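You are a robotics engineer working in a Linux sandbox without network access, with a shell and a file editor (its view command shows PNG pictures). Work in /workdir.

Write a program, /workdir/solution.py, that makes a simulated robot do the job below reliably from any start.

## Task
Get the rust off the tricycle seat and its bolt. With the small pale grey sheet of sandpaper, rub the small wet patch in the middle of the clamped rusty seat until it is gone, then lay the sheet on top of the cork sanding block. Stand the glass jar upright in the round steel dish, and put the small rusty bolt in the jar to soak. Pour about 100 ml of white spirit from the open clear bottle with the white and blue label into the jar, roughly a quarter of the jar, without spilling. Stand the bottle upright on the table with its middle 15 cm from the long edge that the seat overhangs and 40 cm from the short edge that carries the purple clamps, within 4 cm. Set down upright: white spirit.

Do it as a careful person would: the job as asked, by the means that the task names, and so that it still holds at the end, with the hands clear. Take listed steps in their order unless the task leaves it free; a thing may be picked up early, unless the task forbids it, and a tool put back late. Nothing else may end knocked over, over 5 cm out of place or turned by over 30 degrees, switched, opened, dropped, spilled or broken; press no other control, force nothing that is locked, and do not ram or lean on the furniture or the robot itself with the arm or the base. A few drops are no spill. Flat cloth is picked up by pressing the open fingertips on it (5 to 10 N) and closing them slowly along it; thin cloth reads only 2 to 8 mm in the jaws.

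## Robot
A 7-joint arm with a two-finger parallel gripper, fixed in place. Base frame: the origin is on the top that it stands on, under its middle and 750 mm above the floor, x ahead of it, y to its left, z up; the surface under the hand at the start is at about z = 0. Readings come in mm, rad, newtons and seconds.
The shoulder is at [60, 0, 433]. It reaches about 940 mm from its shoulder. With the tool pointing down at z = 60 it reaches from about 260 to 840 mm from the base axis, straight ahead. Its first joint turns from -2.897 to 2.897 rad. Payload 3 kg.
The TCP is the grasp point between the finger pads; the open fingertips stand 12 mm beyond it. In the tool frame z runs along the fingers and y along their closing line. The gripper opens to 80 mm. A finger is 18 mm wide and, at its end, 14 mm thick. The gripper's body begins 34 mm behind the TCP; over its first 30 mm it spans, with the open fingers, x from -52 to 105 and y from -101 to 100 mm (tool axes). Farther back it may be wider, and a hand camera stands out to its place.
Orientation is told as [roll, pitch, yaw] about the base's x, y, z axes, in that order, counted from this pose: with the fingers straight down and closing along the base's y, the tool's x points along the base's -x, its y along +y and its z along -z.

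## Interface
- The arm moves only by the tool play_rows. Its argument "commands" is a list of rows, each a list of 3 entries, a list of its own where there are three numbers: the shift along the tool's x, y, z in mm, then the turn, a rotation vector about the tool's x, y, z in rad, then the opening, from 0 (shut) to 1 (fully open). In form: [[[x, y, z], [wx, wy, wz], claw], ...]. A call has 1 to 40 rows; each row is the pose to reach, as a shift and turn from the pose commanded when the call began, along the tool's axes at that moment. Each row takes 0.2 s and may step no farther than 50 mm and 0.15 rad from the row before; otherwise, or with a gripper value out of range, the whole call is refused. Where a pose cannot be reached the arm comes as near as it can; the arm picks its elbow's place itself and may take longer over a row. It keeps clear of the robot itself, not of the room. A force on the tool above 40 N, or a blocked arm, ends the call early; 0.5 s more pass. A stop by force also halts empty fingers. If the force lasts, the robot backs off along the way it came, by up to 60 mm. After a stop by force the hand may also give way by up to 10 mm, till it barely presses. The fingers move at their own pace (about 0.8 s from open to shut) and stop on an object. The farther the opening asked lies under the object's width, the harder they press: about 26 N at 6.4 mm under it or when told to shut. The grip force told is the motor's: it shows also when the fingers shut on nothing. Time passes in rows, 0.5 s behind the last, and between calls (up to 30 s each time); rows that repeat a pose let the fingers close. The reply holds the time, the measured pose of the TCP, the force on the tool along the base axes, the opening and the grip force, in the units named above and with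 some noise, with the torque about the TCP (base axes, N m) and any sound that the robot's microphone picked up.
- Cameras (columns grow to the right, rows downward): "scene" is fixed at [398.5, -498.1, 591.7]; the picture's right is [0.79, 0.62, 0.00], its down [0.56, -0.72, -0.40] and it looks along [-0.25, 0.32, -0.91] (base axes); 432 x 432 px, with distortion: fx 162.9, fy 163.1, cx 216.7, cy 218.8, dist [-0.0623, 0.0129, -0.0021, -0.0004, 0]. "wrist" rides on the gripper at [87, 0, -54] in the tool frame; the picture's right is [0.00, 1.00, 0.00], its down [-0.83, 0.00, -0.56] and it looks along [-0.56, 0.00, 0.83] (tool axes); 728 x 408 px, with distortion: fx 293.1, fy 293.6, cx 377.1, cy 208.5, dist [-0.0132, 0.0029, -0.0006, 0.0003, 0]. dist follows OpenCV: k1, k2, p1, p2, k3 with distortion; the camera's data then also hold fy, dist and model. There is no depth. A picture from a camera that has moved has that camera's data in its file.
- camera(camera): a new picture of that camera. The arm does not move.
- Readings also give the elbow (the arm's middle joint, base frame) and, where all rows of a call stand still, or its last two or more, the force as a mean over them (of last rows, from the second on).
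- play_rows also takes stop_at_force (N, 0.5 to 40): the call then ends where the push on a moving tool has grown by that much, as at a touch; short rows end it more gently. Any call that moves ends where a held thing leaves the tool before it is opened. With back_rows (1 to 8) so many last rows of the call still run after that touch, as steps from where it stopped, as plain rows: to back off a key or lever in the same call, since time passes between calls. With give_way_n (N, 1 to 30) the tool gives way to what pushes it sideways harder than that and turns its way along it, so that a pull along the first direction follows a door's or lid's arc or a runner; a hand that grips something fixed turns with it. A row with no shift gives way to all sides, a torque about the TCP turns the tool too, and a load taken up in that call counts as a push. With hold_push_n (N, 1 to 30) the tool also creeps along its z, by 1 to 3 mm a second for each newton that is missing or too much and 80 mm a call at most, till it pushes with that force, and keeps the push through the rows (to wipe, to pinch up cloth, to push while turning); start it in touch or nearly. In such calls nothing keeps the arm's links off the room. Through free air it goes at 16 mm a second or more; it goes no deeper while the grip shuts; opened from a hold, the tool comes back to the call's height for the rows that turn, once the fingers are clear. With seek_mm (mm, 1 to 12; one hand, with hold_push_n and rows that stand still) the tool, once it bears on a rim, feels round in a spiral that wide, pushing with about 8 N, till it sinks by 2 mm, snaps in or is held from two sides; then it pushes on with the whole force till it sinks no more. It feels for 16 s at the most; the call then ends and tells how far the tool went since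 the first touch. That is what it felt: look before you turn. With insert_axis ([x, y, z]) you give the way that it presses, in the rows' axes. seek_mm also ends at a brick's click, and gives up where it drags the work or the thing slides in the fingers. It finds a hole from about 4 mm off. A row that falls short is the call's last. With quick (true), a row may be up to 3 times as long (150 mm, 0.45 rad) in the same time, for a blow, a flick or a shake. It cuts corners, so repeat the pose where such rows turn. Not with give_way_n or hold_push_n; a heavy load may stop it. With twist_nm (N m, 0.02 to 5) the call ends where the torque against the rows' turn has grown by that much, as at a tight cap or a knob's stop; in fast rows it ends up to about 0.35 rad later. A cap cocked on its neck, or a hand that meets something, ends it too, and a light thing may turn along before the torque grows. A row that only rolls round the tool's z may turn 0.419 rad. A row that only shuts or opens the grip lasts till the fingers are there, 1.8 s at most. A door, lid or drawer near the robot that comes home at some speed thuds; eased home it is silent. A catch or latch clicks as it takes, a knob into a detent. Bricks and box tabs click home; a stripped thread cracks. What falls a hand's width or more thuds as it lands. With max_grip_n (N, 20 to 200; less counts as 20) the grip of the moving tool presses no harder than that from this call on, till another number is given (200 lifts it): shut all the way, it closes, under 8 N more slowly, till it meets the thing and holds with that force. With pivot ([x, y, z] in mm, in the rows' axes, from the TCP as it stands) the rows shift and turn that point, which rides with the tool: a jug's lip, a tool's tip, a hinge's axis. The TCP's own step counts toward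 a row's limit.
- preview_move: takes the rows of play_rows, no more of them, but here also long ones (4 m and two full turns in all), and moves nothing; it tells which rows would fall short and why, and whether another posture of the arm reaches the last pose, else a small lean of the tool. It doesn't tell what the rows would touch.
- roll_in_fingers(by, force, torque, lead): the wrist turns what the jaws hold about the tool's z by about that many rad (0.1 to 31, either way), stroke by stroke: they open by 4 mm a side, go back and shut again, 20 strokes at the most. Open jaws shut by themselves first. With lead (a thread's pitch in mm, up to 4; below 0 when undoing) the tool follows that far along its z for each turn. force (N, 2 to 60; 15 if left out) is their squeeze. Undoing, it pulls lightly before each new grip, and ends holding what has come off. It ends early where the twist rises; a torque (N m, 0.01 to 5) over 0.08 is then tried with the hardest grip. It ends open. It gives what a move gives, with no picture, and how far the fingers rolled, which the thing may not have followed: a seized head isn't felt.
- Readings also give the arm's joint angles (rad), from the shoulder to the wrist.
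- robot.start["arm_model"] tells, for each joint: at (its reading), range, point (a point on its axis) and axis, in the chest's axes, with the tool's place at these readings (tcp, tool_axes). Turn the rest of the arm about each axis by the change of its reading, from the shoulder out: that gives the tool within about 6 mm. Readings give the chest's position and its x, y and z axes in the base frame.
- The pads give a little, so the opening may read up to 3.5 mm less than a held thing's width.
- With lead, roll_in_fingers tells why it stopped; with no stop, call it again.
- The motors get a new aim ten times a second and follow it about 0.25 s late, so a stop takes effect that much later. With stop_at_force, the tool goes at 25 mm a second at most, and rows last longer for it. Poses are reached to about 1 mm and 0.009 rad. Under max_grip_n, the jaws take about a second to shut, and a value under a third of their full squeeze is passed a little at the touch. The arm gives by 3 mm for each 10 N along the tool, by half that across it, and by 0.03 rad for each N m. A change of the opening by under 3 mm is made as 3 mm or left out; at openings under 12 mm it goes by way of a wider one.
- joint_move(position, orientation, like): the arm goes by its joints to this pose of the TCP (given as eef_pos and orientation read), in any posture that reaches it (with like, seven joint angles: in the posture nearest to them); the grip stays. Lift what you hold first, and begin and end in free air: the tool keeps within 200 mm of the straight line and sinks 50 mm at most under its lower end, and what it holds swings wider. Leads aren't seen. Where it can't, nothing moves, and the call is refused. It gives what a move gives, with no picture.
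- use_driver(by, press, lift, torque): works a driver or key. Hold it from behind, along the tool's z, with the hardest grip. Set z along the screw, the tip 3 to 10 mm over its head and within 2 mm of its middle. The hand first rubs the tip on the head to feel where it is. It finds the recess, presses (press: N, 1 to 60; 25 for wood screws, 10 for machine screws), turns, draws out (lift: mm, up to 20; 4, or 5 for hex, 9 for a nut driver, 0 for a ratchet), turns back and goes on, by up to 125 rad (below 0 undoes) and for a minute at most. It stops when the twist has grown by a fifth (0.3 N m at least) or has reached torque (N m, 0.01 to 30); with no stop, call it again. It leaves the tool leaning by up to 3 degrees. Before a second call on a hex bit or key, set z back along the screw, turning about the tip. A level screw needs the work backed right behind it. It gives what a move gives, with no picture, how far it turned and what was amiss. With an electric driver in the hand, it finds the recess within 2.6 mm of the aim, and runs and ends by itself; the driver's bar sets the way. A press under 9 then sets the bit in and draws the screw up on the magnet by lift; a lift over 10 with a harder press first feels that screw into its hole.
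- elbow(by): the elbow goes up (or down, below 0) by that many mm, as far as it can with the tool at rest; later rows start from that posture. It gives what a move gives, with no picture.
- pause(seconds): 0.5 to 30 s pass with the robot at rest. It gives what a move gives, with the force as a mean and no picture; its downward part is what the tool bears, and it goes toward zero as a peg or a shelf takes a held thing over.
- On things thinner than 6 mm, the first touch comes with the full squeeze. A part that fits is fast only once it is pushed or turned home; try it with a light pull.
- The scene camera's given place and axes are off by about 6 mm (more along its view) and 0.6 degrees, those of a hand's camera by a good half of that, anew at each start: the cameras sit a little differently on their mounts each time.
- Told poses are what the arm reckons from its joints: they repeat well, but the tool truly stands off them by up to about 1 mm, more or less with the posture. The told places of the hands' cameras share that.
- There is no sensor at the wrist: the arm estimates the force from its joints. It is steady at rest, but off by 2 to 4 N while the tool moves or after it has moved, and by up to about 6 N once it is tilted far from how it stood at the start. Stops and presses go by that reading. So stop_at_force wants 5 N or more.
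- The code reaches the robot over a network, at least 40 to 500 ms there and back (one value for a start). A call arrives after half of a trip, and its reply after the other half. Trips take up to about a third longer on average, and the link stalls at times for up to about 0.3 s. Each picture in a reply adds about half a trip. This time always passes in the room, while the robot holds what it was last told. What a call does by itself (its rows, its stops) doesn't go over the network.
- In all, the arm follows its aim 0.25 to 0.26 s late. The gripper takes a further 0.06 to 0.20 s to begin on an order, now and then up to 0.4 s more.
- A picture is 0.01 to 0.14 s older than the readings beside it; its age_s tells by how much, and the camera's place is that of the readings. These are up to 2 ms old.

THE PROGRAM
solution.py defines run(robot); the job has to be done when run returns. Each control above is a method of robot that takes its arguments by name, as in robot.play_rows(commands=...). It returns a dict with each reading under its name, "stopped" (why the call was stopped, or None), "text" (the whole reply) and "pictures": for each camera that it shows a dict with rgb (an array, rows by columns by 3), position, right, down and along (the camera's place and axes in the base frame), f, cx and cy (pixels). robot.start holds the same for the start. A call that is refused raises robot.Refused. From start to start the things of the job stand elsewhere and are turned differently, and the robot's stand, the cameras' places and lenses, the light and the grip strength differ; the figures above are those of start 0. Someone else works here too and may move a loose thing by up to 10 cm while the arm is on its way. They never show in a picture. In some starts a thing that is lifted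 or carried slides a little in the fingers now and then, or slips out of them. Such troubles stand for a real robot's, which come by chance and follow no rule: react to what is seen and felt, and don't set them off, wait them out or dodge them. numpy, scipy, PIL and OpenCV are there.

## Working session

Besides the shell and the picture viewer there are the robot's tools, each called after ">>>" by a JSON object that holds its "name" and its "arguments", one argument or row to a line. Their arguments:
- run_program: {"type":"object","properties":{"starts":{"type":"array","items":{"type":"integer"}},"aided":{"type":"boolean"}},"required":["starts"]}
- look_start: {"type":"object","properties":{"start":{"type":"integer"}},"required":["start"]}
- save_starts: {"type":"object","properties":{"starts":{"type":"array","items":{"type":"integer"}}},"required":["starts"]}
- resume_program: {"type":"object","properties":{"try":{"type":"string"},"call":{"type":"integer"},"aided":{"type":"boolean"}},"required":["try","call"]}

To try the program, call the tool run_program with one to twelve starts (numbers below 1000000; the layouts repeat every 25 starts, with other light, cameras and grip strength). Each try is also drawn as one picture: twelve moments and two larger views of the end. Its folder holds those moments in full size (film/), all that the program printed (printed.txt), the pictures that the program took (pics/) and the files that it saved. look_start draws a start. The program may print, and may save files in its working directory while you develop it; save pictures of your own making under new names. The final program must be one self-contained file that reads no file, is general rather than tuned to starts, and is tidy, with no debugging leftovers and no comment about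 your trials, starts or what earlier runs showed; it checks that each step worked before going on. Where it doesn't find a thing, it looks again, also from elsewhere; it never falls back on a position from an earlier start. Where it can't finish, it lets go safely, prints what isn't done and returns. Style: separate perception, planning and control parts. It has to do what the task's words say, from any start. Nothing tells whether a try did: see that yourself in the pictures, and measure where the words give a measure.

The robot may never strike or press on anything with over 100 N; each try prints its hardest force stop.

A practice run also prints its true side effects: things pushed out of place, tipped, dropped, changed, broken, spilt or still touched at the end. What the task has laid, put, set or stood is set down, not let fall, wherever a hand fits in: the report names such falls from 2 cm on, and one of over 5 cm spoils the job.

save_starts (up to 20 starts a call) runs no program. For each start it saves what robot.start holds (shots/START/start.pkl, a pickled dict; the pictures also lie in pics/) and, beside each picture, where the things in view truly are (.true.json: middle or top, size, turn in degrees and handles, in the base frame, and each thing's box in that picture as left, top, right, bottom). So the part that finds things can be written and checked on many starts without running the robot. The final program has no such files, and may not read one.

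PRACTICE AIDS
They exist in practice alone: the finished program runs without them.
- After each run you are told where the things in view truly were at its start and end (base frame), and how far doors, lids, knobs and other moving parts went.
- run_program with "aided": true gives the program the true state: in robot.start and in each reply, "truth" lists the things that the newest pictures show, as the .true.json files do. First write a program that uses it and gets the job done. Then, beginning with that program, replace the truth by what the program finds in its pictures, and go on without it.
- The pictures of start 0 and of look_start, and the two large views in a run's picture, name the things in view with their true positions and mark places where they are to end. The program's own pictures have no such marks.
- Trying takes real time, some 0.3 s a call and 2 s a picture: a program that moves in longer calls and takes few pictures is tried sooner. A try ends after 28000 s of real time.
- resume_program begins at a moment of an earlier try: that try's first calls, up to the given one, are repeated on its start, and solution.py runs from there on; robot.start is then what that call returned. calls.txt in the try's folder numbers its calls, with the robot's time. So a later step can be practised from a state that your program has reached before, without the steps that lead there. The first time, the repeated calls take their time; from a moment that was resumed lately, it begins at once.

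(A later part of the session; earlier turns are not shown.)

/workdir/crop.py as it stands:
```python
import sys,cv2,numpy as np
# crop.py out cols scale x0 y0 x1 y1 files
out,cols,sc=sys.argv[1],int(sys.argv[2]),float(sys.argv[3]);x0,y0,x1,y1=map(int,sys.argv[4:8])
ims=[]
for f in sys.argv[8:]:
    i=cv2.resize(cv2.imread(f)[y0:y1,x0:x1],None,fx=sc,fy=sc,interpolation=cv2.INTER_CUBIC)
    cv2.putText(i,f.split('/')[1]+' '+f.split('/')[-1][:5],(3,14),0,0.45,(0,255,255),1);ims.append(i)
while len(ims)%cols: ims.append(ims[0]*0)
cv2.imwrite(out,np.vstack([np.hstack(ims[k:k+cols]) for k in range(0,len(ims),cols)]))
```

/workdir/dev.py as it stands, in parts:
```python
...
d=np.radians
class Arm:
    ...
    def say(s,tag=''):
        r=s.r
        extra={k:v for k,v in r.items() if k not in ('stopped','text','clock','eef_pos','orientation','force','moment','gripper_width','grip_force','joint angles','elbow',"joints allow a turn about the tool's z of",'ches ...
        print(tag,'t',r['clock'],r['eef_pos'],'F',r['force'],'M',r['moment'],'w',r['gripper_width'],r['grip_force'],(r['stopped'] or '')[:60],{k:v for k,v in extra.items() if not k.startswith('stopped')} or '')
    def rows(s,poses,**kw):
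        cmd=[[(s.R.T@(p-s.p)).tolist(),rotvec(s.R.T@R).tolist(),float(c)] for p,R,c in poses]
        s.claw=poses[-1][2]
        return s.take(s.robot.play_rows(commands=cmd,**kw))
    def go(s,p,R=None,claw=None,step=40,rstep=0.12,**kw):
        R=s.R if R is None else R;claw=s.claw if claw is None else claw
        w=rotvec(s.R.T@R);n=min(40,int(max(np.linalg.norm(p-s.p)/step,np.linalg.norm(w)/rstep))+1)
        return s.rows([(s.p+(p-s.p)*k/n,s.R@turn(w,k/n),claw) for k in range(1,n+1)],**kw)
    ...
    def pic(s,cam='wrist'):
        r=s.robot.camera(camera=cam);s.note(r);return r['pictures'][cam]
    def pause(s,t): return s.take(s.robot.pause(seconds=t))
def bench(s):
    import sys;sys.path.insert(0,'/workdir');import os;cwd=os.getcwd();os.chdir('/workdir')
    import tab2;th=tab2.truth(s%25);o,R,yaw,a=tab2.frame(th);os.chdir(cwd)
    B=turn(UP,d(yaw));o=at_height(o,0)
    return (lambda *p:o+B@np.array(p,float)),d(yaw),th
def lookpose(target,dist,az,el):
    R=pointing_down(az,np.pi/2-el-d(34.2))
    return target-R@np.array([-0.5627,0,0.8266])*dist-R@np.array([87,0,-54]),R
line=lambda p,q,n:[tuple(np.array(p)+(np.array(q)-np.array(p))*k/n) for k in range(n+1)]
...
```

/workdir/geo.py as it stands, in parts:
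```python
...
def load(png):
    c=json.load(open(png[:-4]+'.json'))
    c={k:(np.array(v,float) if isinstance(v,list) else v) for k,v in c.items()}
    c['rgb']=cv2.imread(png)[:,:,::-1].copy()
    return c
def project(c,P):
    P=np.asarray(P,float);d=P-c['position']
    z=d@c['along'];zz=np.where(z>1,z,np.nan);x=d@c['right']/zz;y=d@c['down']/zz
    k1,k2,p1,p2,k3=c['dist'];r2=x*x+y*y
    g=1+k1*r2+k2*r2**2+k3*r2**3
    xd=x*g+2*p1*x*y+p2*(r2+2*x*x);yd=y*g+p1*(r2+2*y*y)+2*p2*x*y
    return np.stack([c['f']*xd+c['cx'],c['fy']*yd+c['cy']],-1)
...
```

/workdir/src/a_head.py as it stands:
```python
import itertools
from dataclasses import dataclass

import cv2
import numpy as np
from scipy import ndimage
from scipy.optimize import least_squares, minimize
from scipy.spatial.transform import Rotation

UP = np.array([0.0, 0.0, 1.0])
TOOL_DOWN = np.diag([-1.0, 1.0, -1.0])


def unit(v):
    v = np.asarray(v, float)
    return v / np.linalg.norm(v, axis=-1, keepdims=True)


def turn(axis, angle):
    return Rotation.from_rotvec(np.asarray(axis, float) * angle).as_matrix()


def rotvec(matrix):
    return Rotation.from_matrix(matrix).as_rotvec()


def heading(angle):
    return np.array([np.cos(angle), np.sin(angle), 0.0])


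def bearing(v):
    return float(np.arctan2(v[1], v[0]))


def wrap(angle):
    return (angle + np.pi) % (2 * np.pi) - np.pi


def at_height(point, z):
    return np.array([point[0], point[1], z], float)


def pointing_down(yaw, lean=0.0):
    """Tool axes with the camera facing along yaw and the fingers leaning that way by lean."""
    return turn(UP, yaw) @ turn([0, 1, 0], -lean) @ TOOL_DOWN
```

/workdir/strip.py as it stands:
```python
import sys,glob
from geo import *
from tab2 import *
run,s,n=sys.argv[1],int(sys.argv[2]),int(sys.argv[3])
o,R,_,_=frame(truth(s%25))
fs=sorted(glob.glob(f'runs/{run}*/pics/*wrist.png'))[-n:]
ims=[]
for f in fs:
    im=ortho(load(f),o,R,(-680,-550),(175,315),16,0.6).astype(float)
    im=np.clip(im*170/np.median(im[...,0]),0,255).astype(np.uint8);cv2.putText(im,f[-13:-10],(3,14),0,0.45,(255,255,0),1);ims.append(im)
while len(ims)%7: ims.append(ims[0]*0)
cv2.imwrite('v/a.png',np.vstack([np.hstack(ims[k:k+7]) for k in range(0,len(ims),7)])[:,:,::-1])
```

View /workdir/v/a.png

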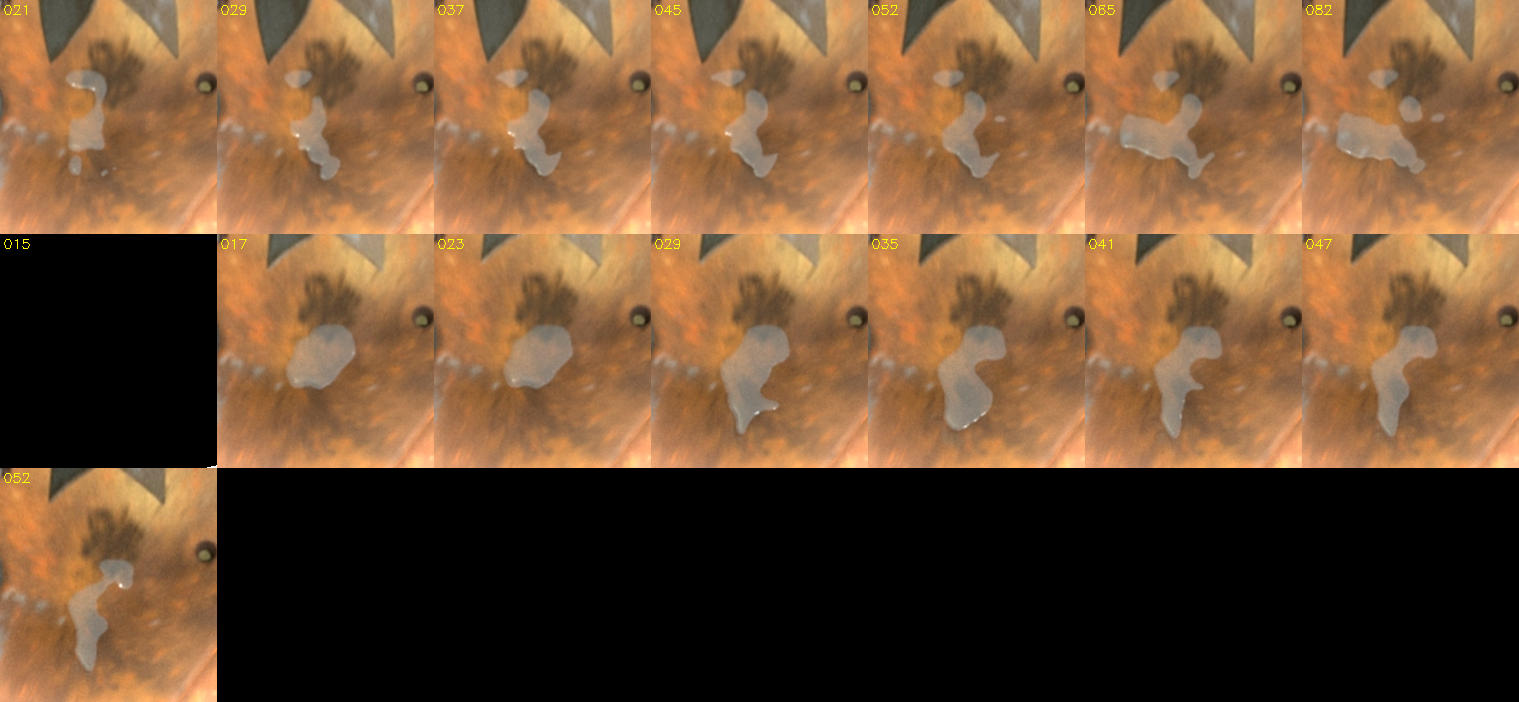

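```bash
cd /workdir; cat > solution.py <<'E'
import sys;sys.path.insert(0,'/workdir')
from dev import *
def run(robot):
    a=Arm(robot);W,yaw,th=bench(18);a.claw=0
    R=pointing_down(yaw+d(90))
    a.go(W(-619,246,135),R);a.pic()
    for az,el,dist in((90,45,110),(90,25,110),(90,16,115),(120,14,125),(150,14,125)):
        p,Rr=lookpose(W(-619,232,16),dist,yaw+d(az),d(el));a.go(p,Rr);a.pause(0.5);a.say();a.pic()
E
```

```text
(no output)
```

>>> {"name": "resume_program", "arguments": {
  "try": "017_start18",
  "call": 30
}}

```text
start 18: the program ran to its end; ended at 82 s after 17 calls; force stops 0; side effects: sandpaper is still touched; picture: runs/019_start18/film.png
truly, at the start (base frame, mm): sandpaper middle [380.0, 270.0, 1.0], its own corners [[352.0, 307.0, 0.0], [371.0, 225.0, 0.0], [408.0, 233.0, 0.0], [389.0, 315.0, 0.0]], 100% lying open; sanding block middle [608.0, 259.0, 15.0], turned -113.0 degrees; glass jar middle [267.0, 430.0, 50.0], turned 8.0 degrees; steel parts dish middle [187.0, 169.0, 21.0], turned 94.0 degrees; rusty bolt middle [323.0, 208.0, 15.0], turned 168.0 degrees; white spirit bottle middle [533.0, 110.0, 122.0], turned -97.0 degrees
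truly, at the end (base frame, mm): sandpaper middle [607.0, 439.0, 54.0], its own corners [[590.0, 442.0, 31.0], [618.0, 428.0, 30.0], [633.0, 451.0, 56.0], [606.0, 467.0, 55.0]], 43% lying open; sanding block middle [608.0, 259.0, 15.0], turned -113.0 degrees; glass jar middle [267.0, 430.0, 50.0], turned 8.0 degrees; steel parts dish middle [187.0, 169.0, 21.0], turned 94.0 degrees; white spirit bottle middle [533.0, 110.0, 122.0], turned -97.0 degrees; tricycle seat middle [594.0, 450.0, 8.0], turned -90.0 degrees; corner bar clamp middle [631.0, 551.0, -112.0], turned -88.0 degrees; corner clamp release lever middle [629.0, 589.0, -40.0], turned to -0.0 degrees (shut 0.0, open 12.0); side bar clamp middle [467.0, 545.0, -112.0], turned -77.0 degrees; corner clamp jaw middle [629.0, 584.0, -72.0], slid to 45.6 (shut 0.0, open 195.0); side clamp release lever middle [458.0, 583.0, -40.0], turned to -0.0 degrees (shut 0.0, open 12.0); side clamp jaw middle [460.0, 577.0, -72.0], slid to 45.6 (shut 0.0, open 195.0); corner clamp trigger middle [627.0, 638.0, -93.0], turned to -0.0 degrees (shut 0.0, open 17.0); side clamp trigger middle [448.0, 630.0, -93.0], turned to -0.0 degrees (shut 0.0, open 17.0)
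truly, parts that move: side clamp release lever turns from 0 (shut) to 12 (open) degrees: -0 at the start, -0 to -0 on the way, -0 at the end; side clamp jaw slides from 0 (shut) to 195 (open) mm: 45.6 at the start, 45.6 to 45.6 on the way, 45.6 at the end; side clamp trigger turns from 0 (shut) to 17 (open) degrees: -0 at the start, -0 to -0 on the way, -0 at the end; lamp head turns from -30 (shut) to 30 (open) degrees: 0 at the start, 0 to 0 on the way, 0 at the end; corner clamp release lever turns from 0 (shut) to 12 (open) degrees: -0 at the start, -0 to -0 on the way, -0 at the end; corner clamp jaw slides from 0 (shut) to 195 (open) mm: 45.6 at the start, 45.6 to 45.6 on the way, 45.6 at the end; corner clamp trigger turns from 0 (shut) to 17 (open) degrees: -0 at the start, -0 to -0 on the way, -0 at the end
 t 70.5 [628.6, 449.3, 57.0] F [0.2, 1.0, 2.2] M [-0.1, 0.17, -0.08] w 2.3 25.6  {'mean force': [0.23, 0.98, 2.18]}
 t 73.0 [615.4, 449.1, 60.7] F [0.8, 0.1, 1.6] M [-0.09, -0.02, 0.01] w 2.3 26.4  {'mean force': [0.74, 0.09, 1.55]}
 t 75.4 [602.7, 448.9, 61.7] F [0.1, -0.2, 1.7] M [-0.07, 0.02, 0.23] w 2.3 25.9  {'mean force': [-0.01, -0.22, 1.72]}
 t 78.3 [594.5, 438.8, 63.3] F [1.5, 0.5, 0.1] M [-0.21, 0.04, 0.03] w 2.3 25.8  {'mean force': [1.56, 0.49, 0.07]}
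 t 81.3 [602.1, 431.3, 64.2] F [-0.4, 0.4, 0.4] M [-0.06, -0.18, -0.04] w 2.3 26.4  {'mean force': [-0.45, 0.39, 0.37]}
```

>>> {"name": "resume_program", "arguments": {
  "try": "006_start18",
  "call": 11
}}

```text
start 18: the program ran to its end; ended at 39 s after 17 calls; force stops 0; side effects: sandpaper is still touched; picture: runs/020_start18/film.png
truly, at the start (base frame, mm): sandpaper middle [380.0, 270.0, 1.0], its own corners [[352.0, 307.0, 0.0], [371.0, 225.0, 0.0], [408.0, 233.0, 0.0], [389.0, 315.0, 0.0]], 100% lying open; sanding block middle [608.0, 259.0, 15.0], turned -113.0 degrees; glass jar middle [267.0, 430.0, 50.0], turned 8.0 degrees; steel parts dish middle [187.0, 169.0, 21.0], turned 94.0 degrees; rusty bolt middle [323.0, 208.0, 15.0], turned 168.0 degrees; white spirit bottle middle [533.0, 110.0, 122.0], turned -97.0 degrees
truly, at the end (base frame, mm): sandpaper middle [607.0, 438.0, 53.0], its own corners [[589.0, 441.0, 31.0], [618.0, 427.0, 30.0], [633.0, 451.0, 56.0], [605.0, 466.0, 55.0]], 42% lying open; sanding block middle [608.0, 259.0, 15.0], turned -113.0 degrees; glass jar middle [267.0, 430.0, 50.0], turned 8.0 degrees; steel parts dish middle [187.0, 169.0, 21.0], turned 94.0 degrees; white spirit bottle middle [533.0, 110.0, 122.0], turned -97.0 degrees; tricycle seat middle [594.0, 450.0, 8.0], turned -90.0 degrees; corner bar clamp middle [630.0, 551.0, -112.0], turned -88.0 degrees; corner clamp release lever middle [629.0, 589.0, -40.0], turned to -0.0 degrees (shut 0.0, open 12.0); side bar clamp middle [467.0, 545.0, -112.0], turned -77.0 degrees; corner clamp jaw middle [629.0, 584.0, -72.0], slid to 45.6 (shut 0.0, open 195.0); side clamp release lever middle [458.0, 583.0, -40.0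], turned to -0.0 degrees (shut 0.0, open 12.0); side clamp jaw middle [459.0, 577.0, -72.0], slid to 45.6 (shut 0.0, open 195.0); corner clamp trigger middle [627.0, 638.0, -93.0], turned to -0.0 degrees (shut 0.0, open 17.0); side clamp trigger middle [447.0, 630.0, -93.0], turned to -0.0 degrees (shut 0.0, open 17.0)
truly, parts that move: side clamp release lever turns from 0 (shut) to 12 (open) degrees: -0 at the start, -0 to -0 on the way, -0 at the end; side clamp jaw slides from 0 (shut) to 195 (open) mm: 45.6 at the start, 45.6 to 45.6 on the way, 45.6 at the end; side clamp trigger turns from 0 (shut) to 17 (open) degrees: -0 at the start, -0 to -0 on the way, -0 at the end; lamp head turns from -30 (shut) to 30 (open) degrees: 0 at the start, 0 to 0 on the way, 0 at the end; corner clamp release lever turns from 0 (shut) to 12 (open) degrees: -0 at the start, -0 to -0 on the way, -0 at the end; corner clamp jaw slides from 0 (shut) to 195 (open) mm: 45.6 at the start, 45.6 to 45.6 on the way, 45.6 at the end; corner clamp trigger turns from 0 (shut) to 17 (open) degrees: -0 at the start, -0 to -0 on the way, -0 at the end
 t 27.3 [629.5, 448.7, 56.3] F [-0.5, -0.7, 1.2] M [-0.03, -0.03, 0.14] w 2.3 26.2  {'mean force': [-0.48, -0.79, 1.29]}
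 t 30.1 [614.4, 449.2, 60.5] F [1.5, -0.7, 2.5] M [0.04, 0.15, 0.08] w 2.3 25.7  {'mean force': [1.42, -0.76, 2.52]}
 t 32.5 [602.6, 448.9, 61.8] F [0.2, 0.2, 2.1] M [-0.12, -0.01, 0.1] w 2.3 26.5  {'mean force': [0.12, 0.24, 2.06]}
 t 35.6 [594.3, 439.3, 63.8] F [0.5, -1.1, 2.4] M [0.04, 0.07, 0.09] w 2.3 25.7  {'mean force': [0.39, -1.11, 2.41]}
 t 38.6 [601.8, 430.9, 64.0] F [1.0, 0.9, 0.7] M [-0.07, -0.04, 0.09] w 2.3 26.2  {'mean force': [1.0, 0.85, 0.65]}
```

```bash
cd /workdir; python crop.py v/a.png 4 1.7 265 135 490 260 $(ls runs/020*/pics/*wrist.png | tail -4) $(ls runs/019*/pics/*wrist.png | tail -4)
```

```text
(no output)
```

View /workdir/v/a.png

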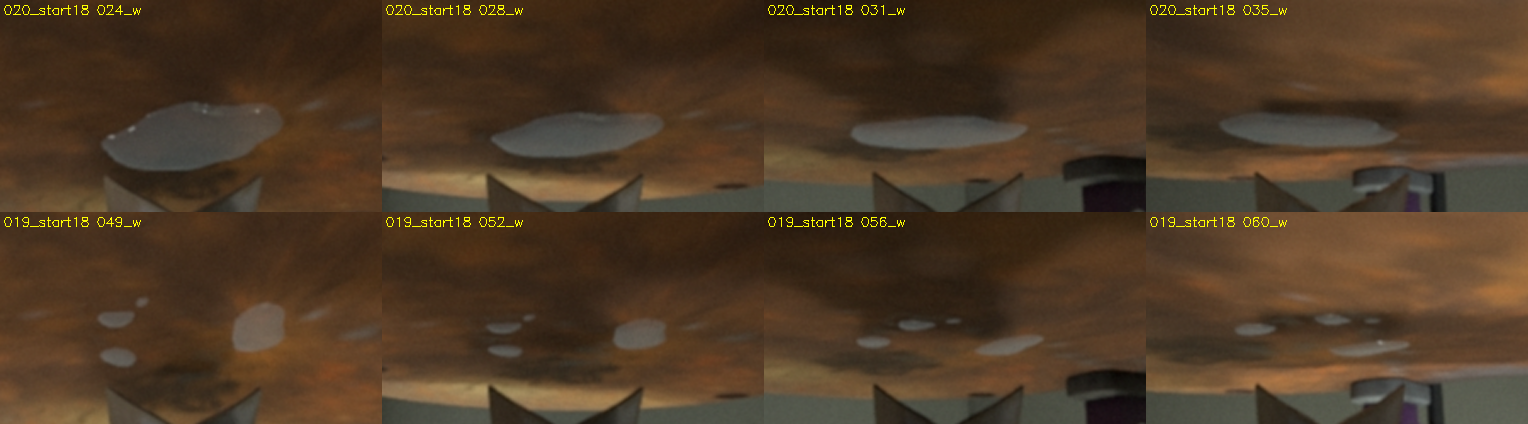

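```bash
cd /workdir; cat >> dev.py <<'E'
def softer(a,W,R):
    def soft(pts,f,pic=True,z=16):
        a.go(W(*pts[0],z+35),R);a.go(W(*pts[0],z+14),R,step=7)
        for i in range(0,len(pts),40):
            z=a.p[2];a.rows([(W(x,y,z),R,0) for x,y in pts[i:i+40]],hold_push_n=f)
        a.go(a.p+[0,0,30])
        if pic: a.go(W(-619,246,135),R);a.pic()
    return soft
E
cat > solution.py <<'E'
import sys;sys.path.insert(0,'/workdir')
from dev import *
def run(robot):
    a=Arm(robot);W,yaw,th=bench(18);a.claw=0
    R=pointing_down(yaw+d(90));soft=softer(a,W,R)
    C=(-616,236)
    soft(line((-616,190),(-616,285),119),5)
    soft([C]*3+line(C,(-616,290),76),5)
    soft([C]*3+line(C,(-616,190),76),5)
    soft([(C[0]+r*np.cos(t),C[1]+r*np.sin(t)) for t,r in zip(np.arange(120)*0.08,np.minimum(np.arange(120)*0.5,14))],5)
E
```

```text
(no output)
```

>>> {"name": "resume_program", "arguments": {
  "try": "006_start18",
  "call": 11
}}

```text
start 18: the program ran to its end; ended at 130 s after 30 calls; force stops 0; side effects: sandpaper is still touched; picture: runs/021_start18/film.png
truly, at the start (base frame, mm): sandpaper middle [380.0, 270.0, 1.0], its own corners [[352.0, 307.0, 0.0], [371.0, 225.0, 0.0], [408.0, 233.0, 0.0], [389.0, 315.0, 0.0]], 100% lying open; sanding block middle [608.0, 259.0, 15.0], turned -113.0 degrees; glass jar middle [267.0, 430.0, 50.0], turned 8.0 degrees; steel parts dish middle [187.0, 169.0, 21.0], turned 94.0 degrees; rusty bolt middle [323.0, 208.0, 15.0], turned 168.0 degrees; white spirit bottle middle [533.0, 110.0, 122.0], turned -97.0 degrees
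truly, at the end (base frame, mm): sandpaper middle [625.0, 449.0, 122.0], its own corners [[607.0, 465.0, 108.0], [606.0, 433.0, 108.0], [644.0, 434.0, 107.0], [644.0, 464.0, 107.0]], 46% lying open; sanding block middle [608.0, 259.0, 15.0], turned -113.0 degrees; glass jar middle [267.0, 430.0, 50.0], turned 8.0 degrees; steel parts dish middle [187.0, 169.0, 21.0], turned 94.0 degrees; white spirit bottle middle [533.0, 110.0, 122.0], turned -97.0 degrees; tricycle seat middle [594.0, 450.0, 8.0], turned -90.0 degrees; corner bar clamp middle [631.0, 551.0, -112.0], turned -88.0 degrees; corner clamp release lever middle [629.0, 589.0, -40.0], turned to -0.0 degrees (shut 0.0, open 12.0); side bar clamp middle [467.0, 545.0, -112.0], turned -77.0 degrees; corner clamp jaw middle [629.0, 584.0, -72.0], slid to 45.6 (shut 0.0, open 195.0); side clamp release lever middle [458.0, 583.0, -40.0], turned to -0.0 degrees (shut 0.0, open 12.0); side clamp jaw middle [460.0, 577.0, -72.0], slid to 45.6 (shut 0.0, open 195.0); corner clamp trigger middle [627.0, 638.0, -93.0], turned to -0.0 degrees (shut 0.0, open 17.0); side clamp trigger middle [447.0, 630.0, -93.0], turned to -0.0 degrees (shut 0.0, open 17.0)
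truly, parts that move: side clamp release lever turns from 0 (shut) to 12 (open) degrees: -0 at the start, -0 to -0 on the way, -0 at the end; side clamp jaw slides from 0 (shut) to 195 (open) mm: 45.6 at the start, 45.6 to 45.6 on the way, 45.6 at the end; side clamp trigger turns from 0 (shut) to 17 (open) degrees: -0 at the start, -0 to -0 on the way, -0 at the end; lamp head turns from -30 (shut) to 30 (open) degrees: 0 at the start, 0 to 0 on the way, 0 at the end; corner clamp release lever turns from 0 (shut) to 12 (open) degrees: -0 at the start, -0 to -0 on the way, -0 at the end; corner clamp jaw slides from 0 (shut) to 195 (open) mm: 45.6 at the start, 45.6 to 45.6 on the way, 45.6 at the end; corner clamp trigger turns from 0 (shut) to 17 (open) degrees: -0 at the start, -0 to -0 on the way, -0 at the end
```

```bash
cd /workdir; python strip.py 021 18 4
```

```text
(no output)
```

View /workdir/v/a.png

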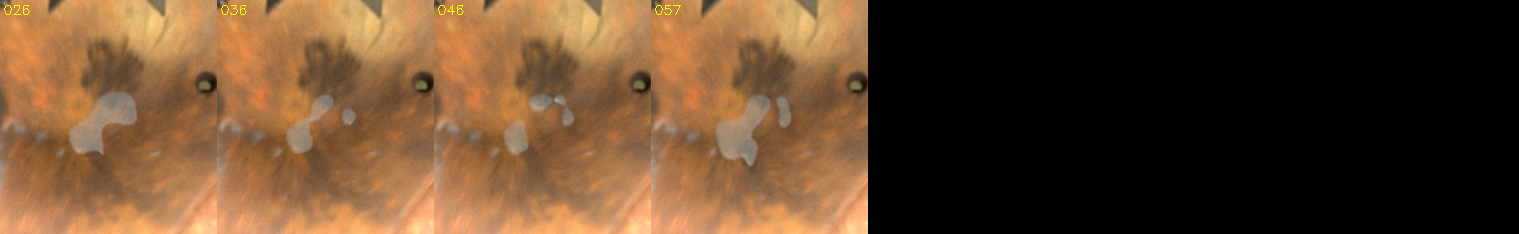

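```bash
cd /workdir; cat > solution.py <<'E'
import sys;sys.path.insert(0,'/workdir')
from dev import *
def run(robot):
    a=Arm(robot);W,yaw,th=bench(18);a.claw=0
    R=pointing_down(yaw+d(90));soft=softer(a,W,R)
    C=(-616,236)
    def light(pts,z):
        a.go(W(*pts[0],50),R);a.go(W(*pts[0],z),R,step=5)
        for i in range(0,len(pts),40): a.rows([(W(x,y,z),R,0) for x,y in pts[i:i+40]])
        a.go(a.p+[0,0,30]);a.go(W(-619,246,135),R);a.pic()
    soft([C]*3+line(C,(-560,236),76),5)
    light([C]*3+line(C,(-616,280),76),32)
    light([C]*3+line(C,(-616,280),76),37)
    light([C]*3+line(C,(-570,236),76),41)
    soft([C]*3+line(C,(-616,290),76),20)
    soft([C]*3+line(C,(-616,290),156),3)
    a.pause(20);a.pic()
E
```

```text
(no output)
```

>>> {"name": "resume_program", "arguments": {
  "try": "021_start18",
  "call": 41
}}

```text
start 18: the program ran to its end; ended at 302 s after 46 calls; force stops 0; side effects: sandpaper is still touched; picture: runs/022_start18/film.png
truly, at the start (base frame, mm): sandpaper middle [380.0, 270.0, 1.0], its own corners [[352.0, 307.0, 0.0], [371.0, 225.0, 0.0], [408.0, 233.0, 0.0], [389.0, 315.0, 0.0]], 100% lying open; sanding block middle [608.0, 259.0, 15.0], turned -113.0 degrees; glass jar middle [267.0, 430.0, 50.0], turned 8.0 degrees; steel parts dish middle [187.0, 169.0, 21.0], turned 94.0 degrees; rusty bolt middle [323.0, 208.0, 15.0], turned 168.0 degrees; white spirit bottle middle [533.0, 110.0, 122.0], turned -97.0 degrees
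truly, at the end (base frame, mm): sandpaper middle [627.0, 449.0, 121.0], its own corners [[608.0, 465.0, 108.0], [608.0, 433.0, 107.0], [645.0, 434.0, 106.0], [646.0, 464.0, 106.0]], 51% lying open; sanding block middle [608.0, 259.0, 15.0], turned -113.0 degrees; glass jar middle [267.0, 430.0, 50.0], turned 8.0 degrees; steel parts dish middle [187.0, 169.0, 21.0], turned 94.0 degrees; white spirit bottle middle [533.0, 110.0, 122.0], turned -97.0 degrees; tricycle seat middle [594.0, 450.0, 8.0], turned -90.0 degrees; corner bar clamp middle [631.0, 551.0, -112.0], turned -88.0 degrees; corner clamp release lever middle [629.0, 589.0, -40.0], turned to -0.0 degrees (shut 0.0, open 12.0); side bar clamp middle [467.0, 545.0, -112.0], turned -77.0 degrees; corner clamp jaw middle [629.0, 584.0, -72.0], slid to 45.6 (shut 0.0, open 195.0); side clamp release lever middle [458.0, 583.0, -40.0], turned to -0.0 degrees (shut 0.0, open 12.0); side clamp jaw middle [460.0, 577.0, -72.0], slid to 45.6 (shut 0.0, open 195.0); corner clamp trigger middle [627.0, 638.0, -93.0], turned to -0.0 degrees (shut 0.0, open 17.0); side clamp trigger middle [447.0, 630.0, -93.0], turned to -0.0 degrees (shut 0.0, open 17.0)
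truly, parts that move: side clamp release lever turns from 0 (shut) to 12 (open) degrees: -0 at the start, -0 to -0 on the way, -0 at the end; side clamp jaw slides from 0 (shut) to 195 (open) mm: 45.6 at the start, 45.6 to 45.6 on the way, 45.6 at the end; side clamp trigger turns from 0 (shut) to 17 (open) degrees: -0 at the start, -0 to -0 on the way, -0 at the end; lamp head turns from -30 (shut) to 30 (open) degrees: 0 at the start, 0 to 0 on the way, 0 at the end; corner clamp release lever turns from 0 (shut) to 12 (open) degrees: -0 at the start, -0 to -0 on the way, -0 at the end; corner clamp jaw slides from 0 (shut) to 195 (open) mm: 45.6 at the start, 45.6 to 45.6 on the way, 45.6 at the end; corner clamp trigger turns from 0 (shut) to 17 (open) degrees: -0 at the start, -0 to -0 on the way, -0 at the end
```

```bash
cd /workdir; python strip.py 022 18 7
```

```text
(no output)
```

View /workdir/v/a.png

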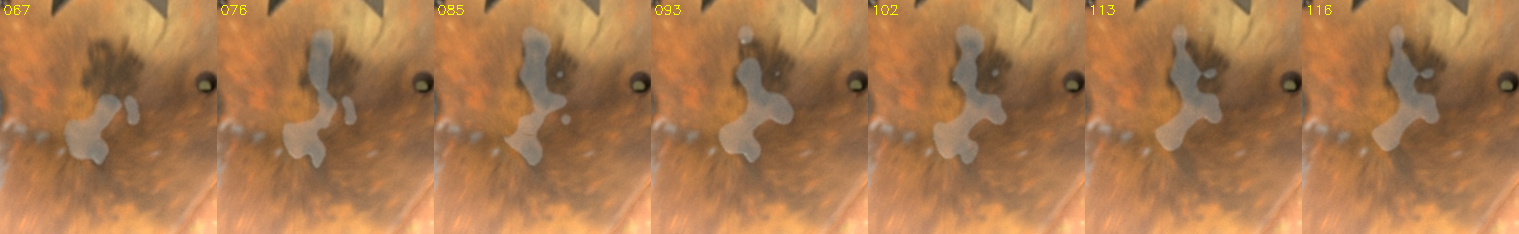

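```bash
cd /workdir; tail -2 runs/022_start18/calls.txt; cat > solution.py <<'E'
import sys;sys.path.insert(0,'/workdir')
from dev import *
def run(robot):
    a=Arm(robot);W,yaw,th=bench(18);a.claw=0
    R=pointing_down(yaw+d(90));soft=softer(a,W,R)
    C=(-616,236)
    def light(pts,z):
        a.go(W(*pts[0],50),R);a.go(W(*pts[0],z),R,step=5)
        for i in range(0,len(pts),40): a.rows([(W(x,y,z),R,0) for x,y in pts[i:i+40]])
        a.go(a.p+[0,0,30]);a.go(W(-619,246,135),R);a.pic()
    light(line((-620,240),(-620,160),119),32)
    light(line((-620,230),(-620,150),119),31)
    light(line((-620,250),(-620,320),39),31)
    for k in range(4):
        for j in range(8): a.pause(30)
        a.pic()
E
```

```text
86 301.7 s pause
87 301.8 s camera
```

>>> {"name": "resume_program", "arguments": {
  "try": "022_start18",
  "call": 87
}}

```text
start 18: the program ran to its end; ended at 1361 s after 58 calls; force stops 0; side effects: sandpaper is still touched; picture: runs/023_start18/film.png
truly, at the start (base frame, mm): sandpaper middle [380.0, 270.0, 1.0], its own corners [[352.0, 307.0, 0.0], [371.0, 225.0, 0.0], [408.0, 233.0, 0.0], [389.0, 315.0, 0.0]], 100% lying open; sanding block middle [608.0, 259.0, 15.0], turned -113.0 degrees; glass jar middle [267.0, 430.0, 50.0], turned 8.0 degrees; steel parts dish middle [187.0, 169.0, 21.0], turned 94.0 degrees; rusty bolt middle [323.0, 208.0, 15.0], turned 168.0 degrees; white spirit bottle middle [533.0, 110.0, 122.0], turned -97.0 degrees
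truly, at the end (base frame, mm): sandpaper middle [627.0, 449.0, 122.0], its own corners [[608.0, 466.0, 109.0], [608.0, 433.0, 109.0], [645.0, 435.0, 107.0], [646.0, 464.0, 107.0]], 47% lying open; sanding block middle [608.0, 259.0, 15.0], turned -113.0 degrees; glass jar middle [267.0, 430.0, 50.0], turned 8.0 degrees; steel parts dish middle [187.0, 169.0, 21.0], turned 94.0 degrees; white spirit bottle middle [533.0, 110.0, 122.0], turned -97.0 degrees; tricycle seat middle [594.0, 450.0, 8.0], turned -90.0 degrees; corner bar clamp middle [631.0, 551.0, -112.0], turned -88.0 degrees; corner clamp release lever middle [629.0, 589.0, -40.0], turned to -0.0 degrees (shut 0.0, open 12.0); side bar clamp middle [467.0, 545.0, -112.0], turned -77.0 degrees; corner clamp jaw middle [629.0, 584.0, -72.0], slid to 45.6 (shut 0.0, open 195.0); side clamp release lever middle [458.0, 583.0, -40.0], turned to -0.0 degrees (shut 0.0, open 12.0); side clamp jaw middle [459.0, 577.0, -72.0], slid to 45.6 (shut 0.0, open 195.0); corner clamp trigger middle [627.0, 638.0, -93.0], turned to -0.0 degrees (shut 0.0, open 17.0); side clamp trigger middle [447.0, 630.0, -93.0], turned to -0.0 degrees (shut 0.0, open 17.0)
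truly, parts that move: corner clamp release lever turns from 0 (shut) to 12 (open) degrees: -0 at the start, -0 to -0 on the way, -0 at the end; corner clamp jaw slides from 0 (shut) to 195 (open) mm: 45.6 at the start, 45.6 to 45.6 on the way, 45.6 at the end; side clamp release lever turns from 0 (shut) to 12 (open) degrees: -0 at the start, -0 to -0 on the way, -0 at the end; side clamp jaw slides from 0 (shut) to 195 (open) mm: 45.6 at the start, 45.6 to 45.6 on the way, 45.6 at the end; corner clamp trigger turns from 0 (shut) to 17 (open) degrees: -0 at the start, -0 to -0 on the way, -0 at the end; side clamp trigger turns from 0 (shut) to 17 (open) degrees: -0 at the start, -0 to -0 on the way, -0 at the end
```

```bash
cd /workdir; sed -i 's/(175,315),16/(150,325),16/' strip.py; python strip.py 023 18 7
```

```text
(no output)
```

View /workdir/v/a.png

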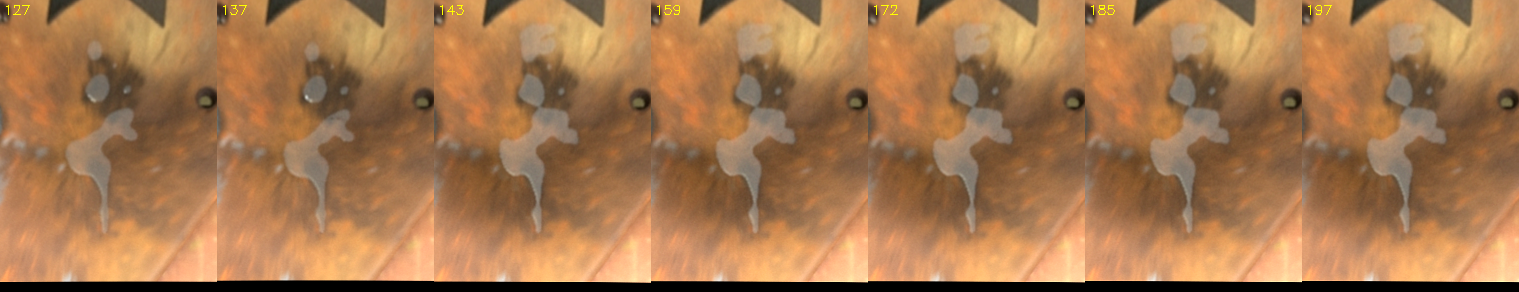

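```bash
cd /workdir; cp runs/020_start18/solution.py solution.py
```

```text
(no output)
```

>>> {"name": "resume_program", "arguments": {
  "try": "022_start18",
  "call": 87
}}

```text
start 18: the program ran to its end; ended at 316 s after 17 calls; force stops 0; side effects: sandpaper is still touched; picture: runs/024_start18/film.png
truly, at the start (base frame, mm): sandpaper middle [380.0, 270.0, 1.0], its own corners [[352.0, 307.0, 0.0], [371.0, 225.0, 0.0], [408.0, 233.0, 0.0], [389.0, 315.0, 0.0]], 100% lying open; sanding block middle [608.0, 259.0, 15.0], turned -113.0 degrees; glass jar middle [267.0, 430.0, 50.0], turned 8.0 degrees; steel parts dish middle [187.0, 169.0, 21.0], turned 94.0 degrees; rusty bolt middle [323.0, 208.0, 15.0], turned 168.0 degrees; white spirit bottle middle [533.0, 110.0, 122.0], turned -97.0 degrees
truly, at the end (base frame, mm): sandpaper middle [607.0, 439.0, 54.0], its own corners [[590.0, 442.0, 32.0], [619.0, 428.0, 31.0], [633.0, 451.0, 57.0], [607.0, 467.0, 55.0]], 42% lying open; sanding block middle [608.0, 259.0, 15.0], turned -113.0 degrees; glass jar middle [267.0, 430.0, 50.0], turned 8.0 degrees; steel parts dish middle [187.0, 169.0, 21.0], turned 94.0 degrees; white spirit bottle middle [533.0, 110.0, 122.0], turned -97.0 degrees; tricycle seat middle [594.0, 450.0, 8.0], turned -90.0 degrees; corner bar clamp middle [631.0, 551.0, -112.0], turned -88.0 degrees; corner clamp release lever middle [629.0, 589.0, -40.0], turned to -0.0 degrees (shut 0.0, open 12.0); side bar clamp middle [467.0, 545.0, -112.0], turned -77.0 degrees; corner clamp jaw middle [629.0, 584.0, -72.0], slid to 45.6 (shut 0.0, open 195.0); side clamp release lever middle [458.0, 583.0, -40.0], turned to -0.0 degrees (shut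 0.0, open 12.0); side clamp jaw middle [460.0, 577.0, -72.0], slid to 45.6 (shut 0.0, open 195.0); corner clamp trigger middle [627.0, 638.0, -93.0], turned to -0.0 degrees (shut 0.0, open 17.0); side clamp trigger middle [447.0, 630.0, -93.0], turned to -0.0 degrees (shut 0.0, open 17.0)
truly, parts that move: corner clamp release lever turns from 0 (shut) to 12 (open) degrees: -0 at the start, -0 to -0 on the way, -0 at the end; corner clamp jaw slides from 0 (shut) to 195 (open) mm: 45.6 at the start, 45.6 to 45.6 on the way, 45.6 at the end; side clamp release lever turns from 0 (shut) to 12 (open) degrees: -0 at the start, -0 to -0 on the way, -0 at the end; side clamp jaw slides from 0 (shut) to 195 (open) mm: 45.6 at the start, 45.6 to 45.6 on the way, 45.6 at the end; corner clamp trigger turns from 0 (shut) to 17 (open) degrees: -0 at the start, -0 to -0 on the way, -0 at the end; side clamp trigger turns from 0 (shut) to 17 (open) degrees: -0 at the start, -0 to -0 on the way, -0 at the end
 t 305.2 [629.3, 449.4, 57.6] F [0.4, 0.3, 1.7] M [-0.02, 0.26, 0.04] w 2.3 26.2  {'mean force': [0.38, 0.29, 1.67]}
 t 307.8 [615.1, 449.3, 60.2] F [1.2, 0.5, 0.5] M [-0.18, 0.15, -0.11] w 2.3 25.7  {'mean force': [1.21, 0.53, 0.51]}
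 t 310.1 [602.8, 448.8, 61.7] F [-0.1, -1.4, 0.9] M [-0.01, 0.05, 0.1] w 2.3 25.9  {'mean force': [-0.01, -1.43, 0.85]}
 t 313.1 [593.7, 439.0, 63.9] F [-0.7, 0.2, 1.1] M [-0.03, -0.04, -0.03] w 2.3 26.2  {'mean force': [-0.67, 0.22, 1.09]}
 t 316.3 [602.4, 431.0, 64.1] F [1.9, 0.9, 0.8] M [-0.11, 0.1, 0.08] w 2.3 26.2  {'mean force': [1.85, 0.93, 0.78]}
```

```bash
cd /workdir; python crop.py v/a.png 3 2.2 265 150 490 250 $(ls runs/020*/pics/*wrist.png | tail -3) $(ls runs/024*/pics/*wrist.png | tail -3) $(ls runs/019*/pics/*wrist.png | tail -3)
```

```text
(no output)
```

View /workdir/v/a.png

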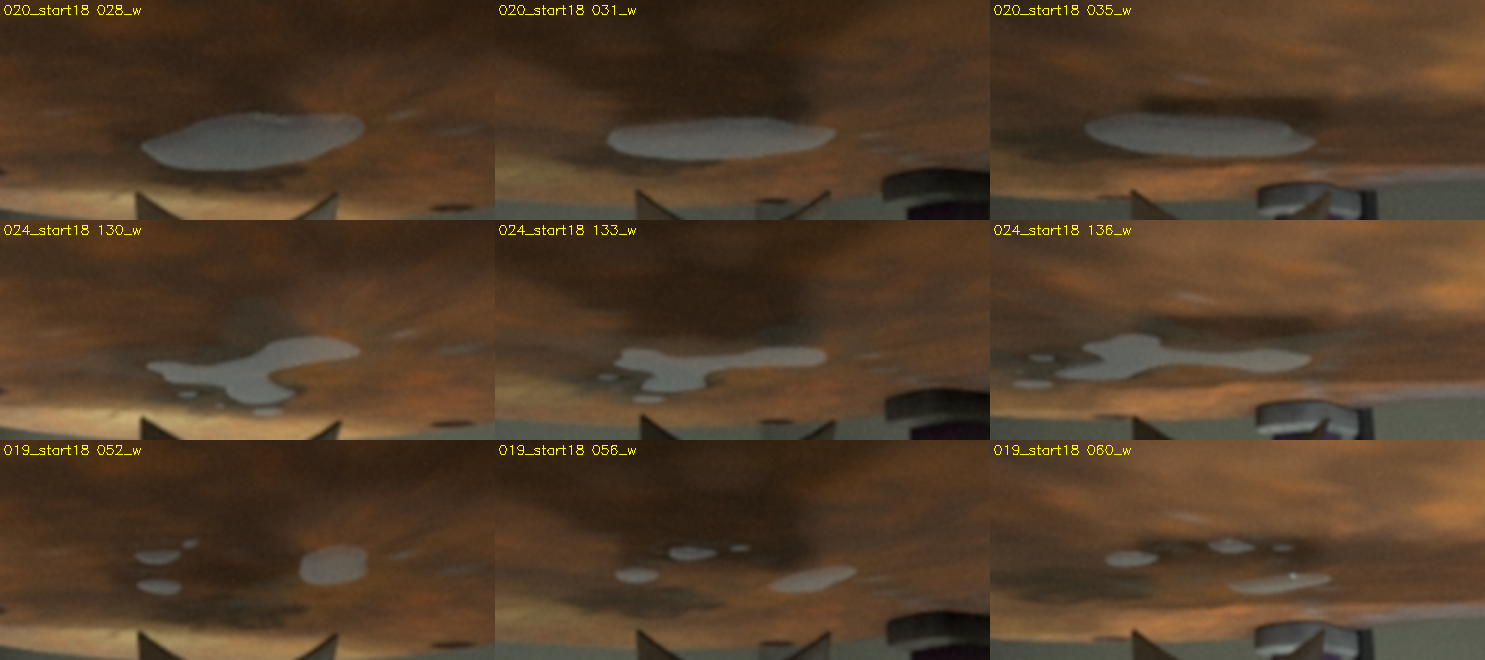

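```bash
cd /workdir
python - <<'E'
from geo import *
import pickle
from scipy.spatial.transform import Rotation
ims=[]
for f in ('shots/18/pics/000_wrist.png','runs/017_start18/pics/015_wrist.png'):
    c=load(f)
    # camera in tool frame
    c['position']=np.array([87,0,-54.]);c['right']=np.array([0,1.,0]);c['along']=np.array([-0.5627,0,0.8266]);c['down']=np.cross(c['along'],c['right'])
    Y,Z=np.meshgrid(np.arange(-90,90,0.25),np.arange(30,-50,-0.25))
    uv=np.nan_to_num(project(c,np.stack([Y*0+9,Y,Z],-1)),nan=-10).astype(np.float32)
    im=cv2.remap(c['rgb'],uv[...,0],uv[...,1],cv2.INTER_CUBIC)
    for y in range(-80,90,10):
        for z in range(-40,30,10): cv2.circle(im,(int((y+90)*4),int((30-z)*4)),2 if y and z else 3,(0,255,255) if y and z else (255,0,0),-1)
    ims.append(im)
cv2.imwrite('v/a.png',np.hstack(ims)[:,:,::-1])
d=pickle.load(open('shots/18/start.pkl','rb'));m=d['arm_model']
for k,v in m.items(): print(k,np.round(v,3).tolist() if not isinstance(v,str) else v)
E
```

```text
at [0.893, -0.226, 0.032, 2.485, 0.009, 0.882, 0.918]
range [[-2.862, 2.862], [-1.728, 1.728], [-2.862, 2.862], [0.105, 3.037], [-2.862, 2.862], [-0.576, 3.124], [-3.648, 2.077]]
point [[60.0, 0.0, 0.0], [60.0, 0.0, 0.0], [15.7, -55.0, 308.0], [64.1, 9.2, 326.5], [275.4, 286.9, 146.1], [275.4, 286.9, 146.1], [328.8, 356.8, 39.1]]
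axis [[0.0, 0.0, 1.0], [-0.779, 0.627, 0.0], [-0.14, -0.174, 0.975], [-0.798, 0.603, -0.007], [0.469, 0.613, -0.636], [-0.794, 0.607, 0.0], [0.0, 0.0, -1.0]]Traceback (most recent call last):
  File "<stdin>", line 17, in <module>
    return _wrapfunc(a, 'round', decimals=decimals, out=out)
    return _wrapit(obj, method, *args, **kwds)
    result = getattr(arr, method)(*args, **kwds)
numpy._core._exceptions._UFuncOutputCastingError: Cannot cast ufunc 'multiply' output from dtype('float64') to dtype('bool') with casting rule 'same_kind'
```

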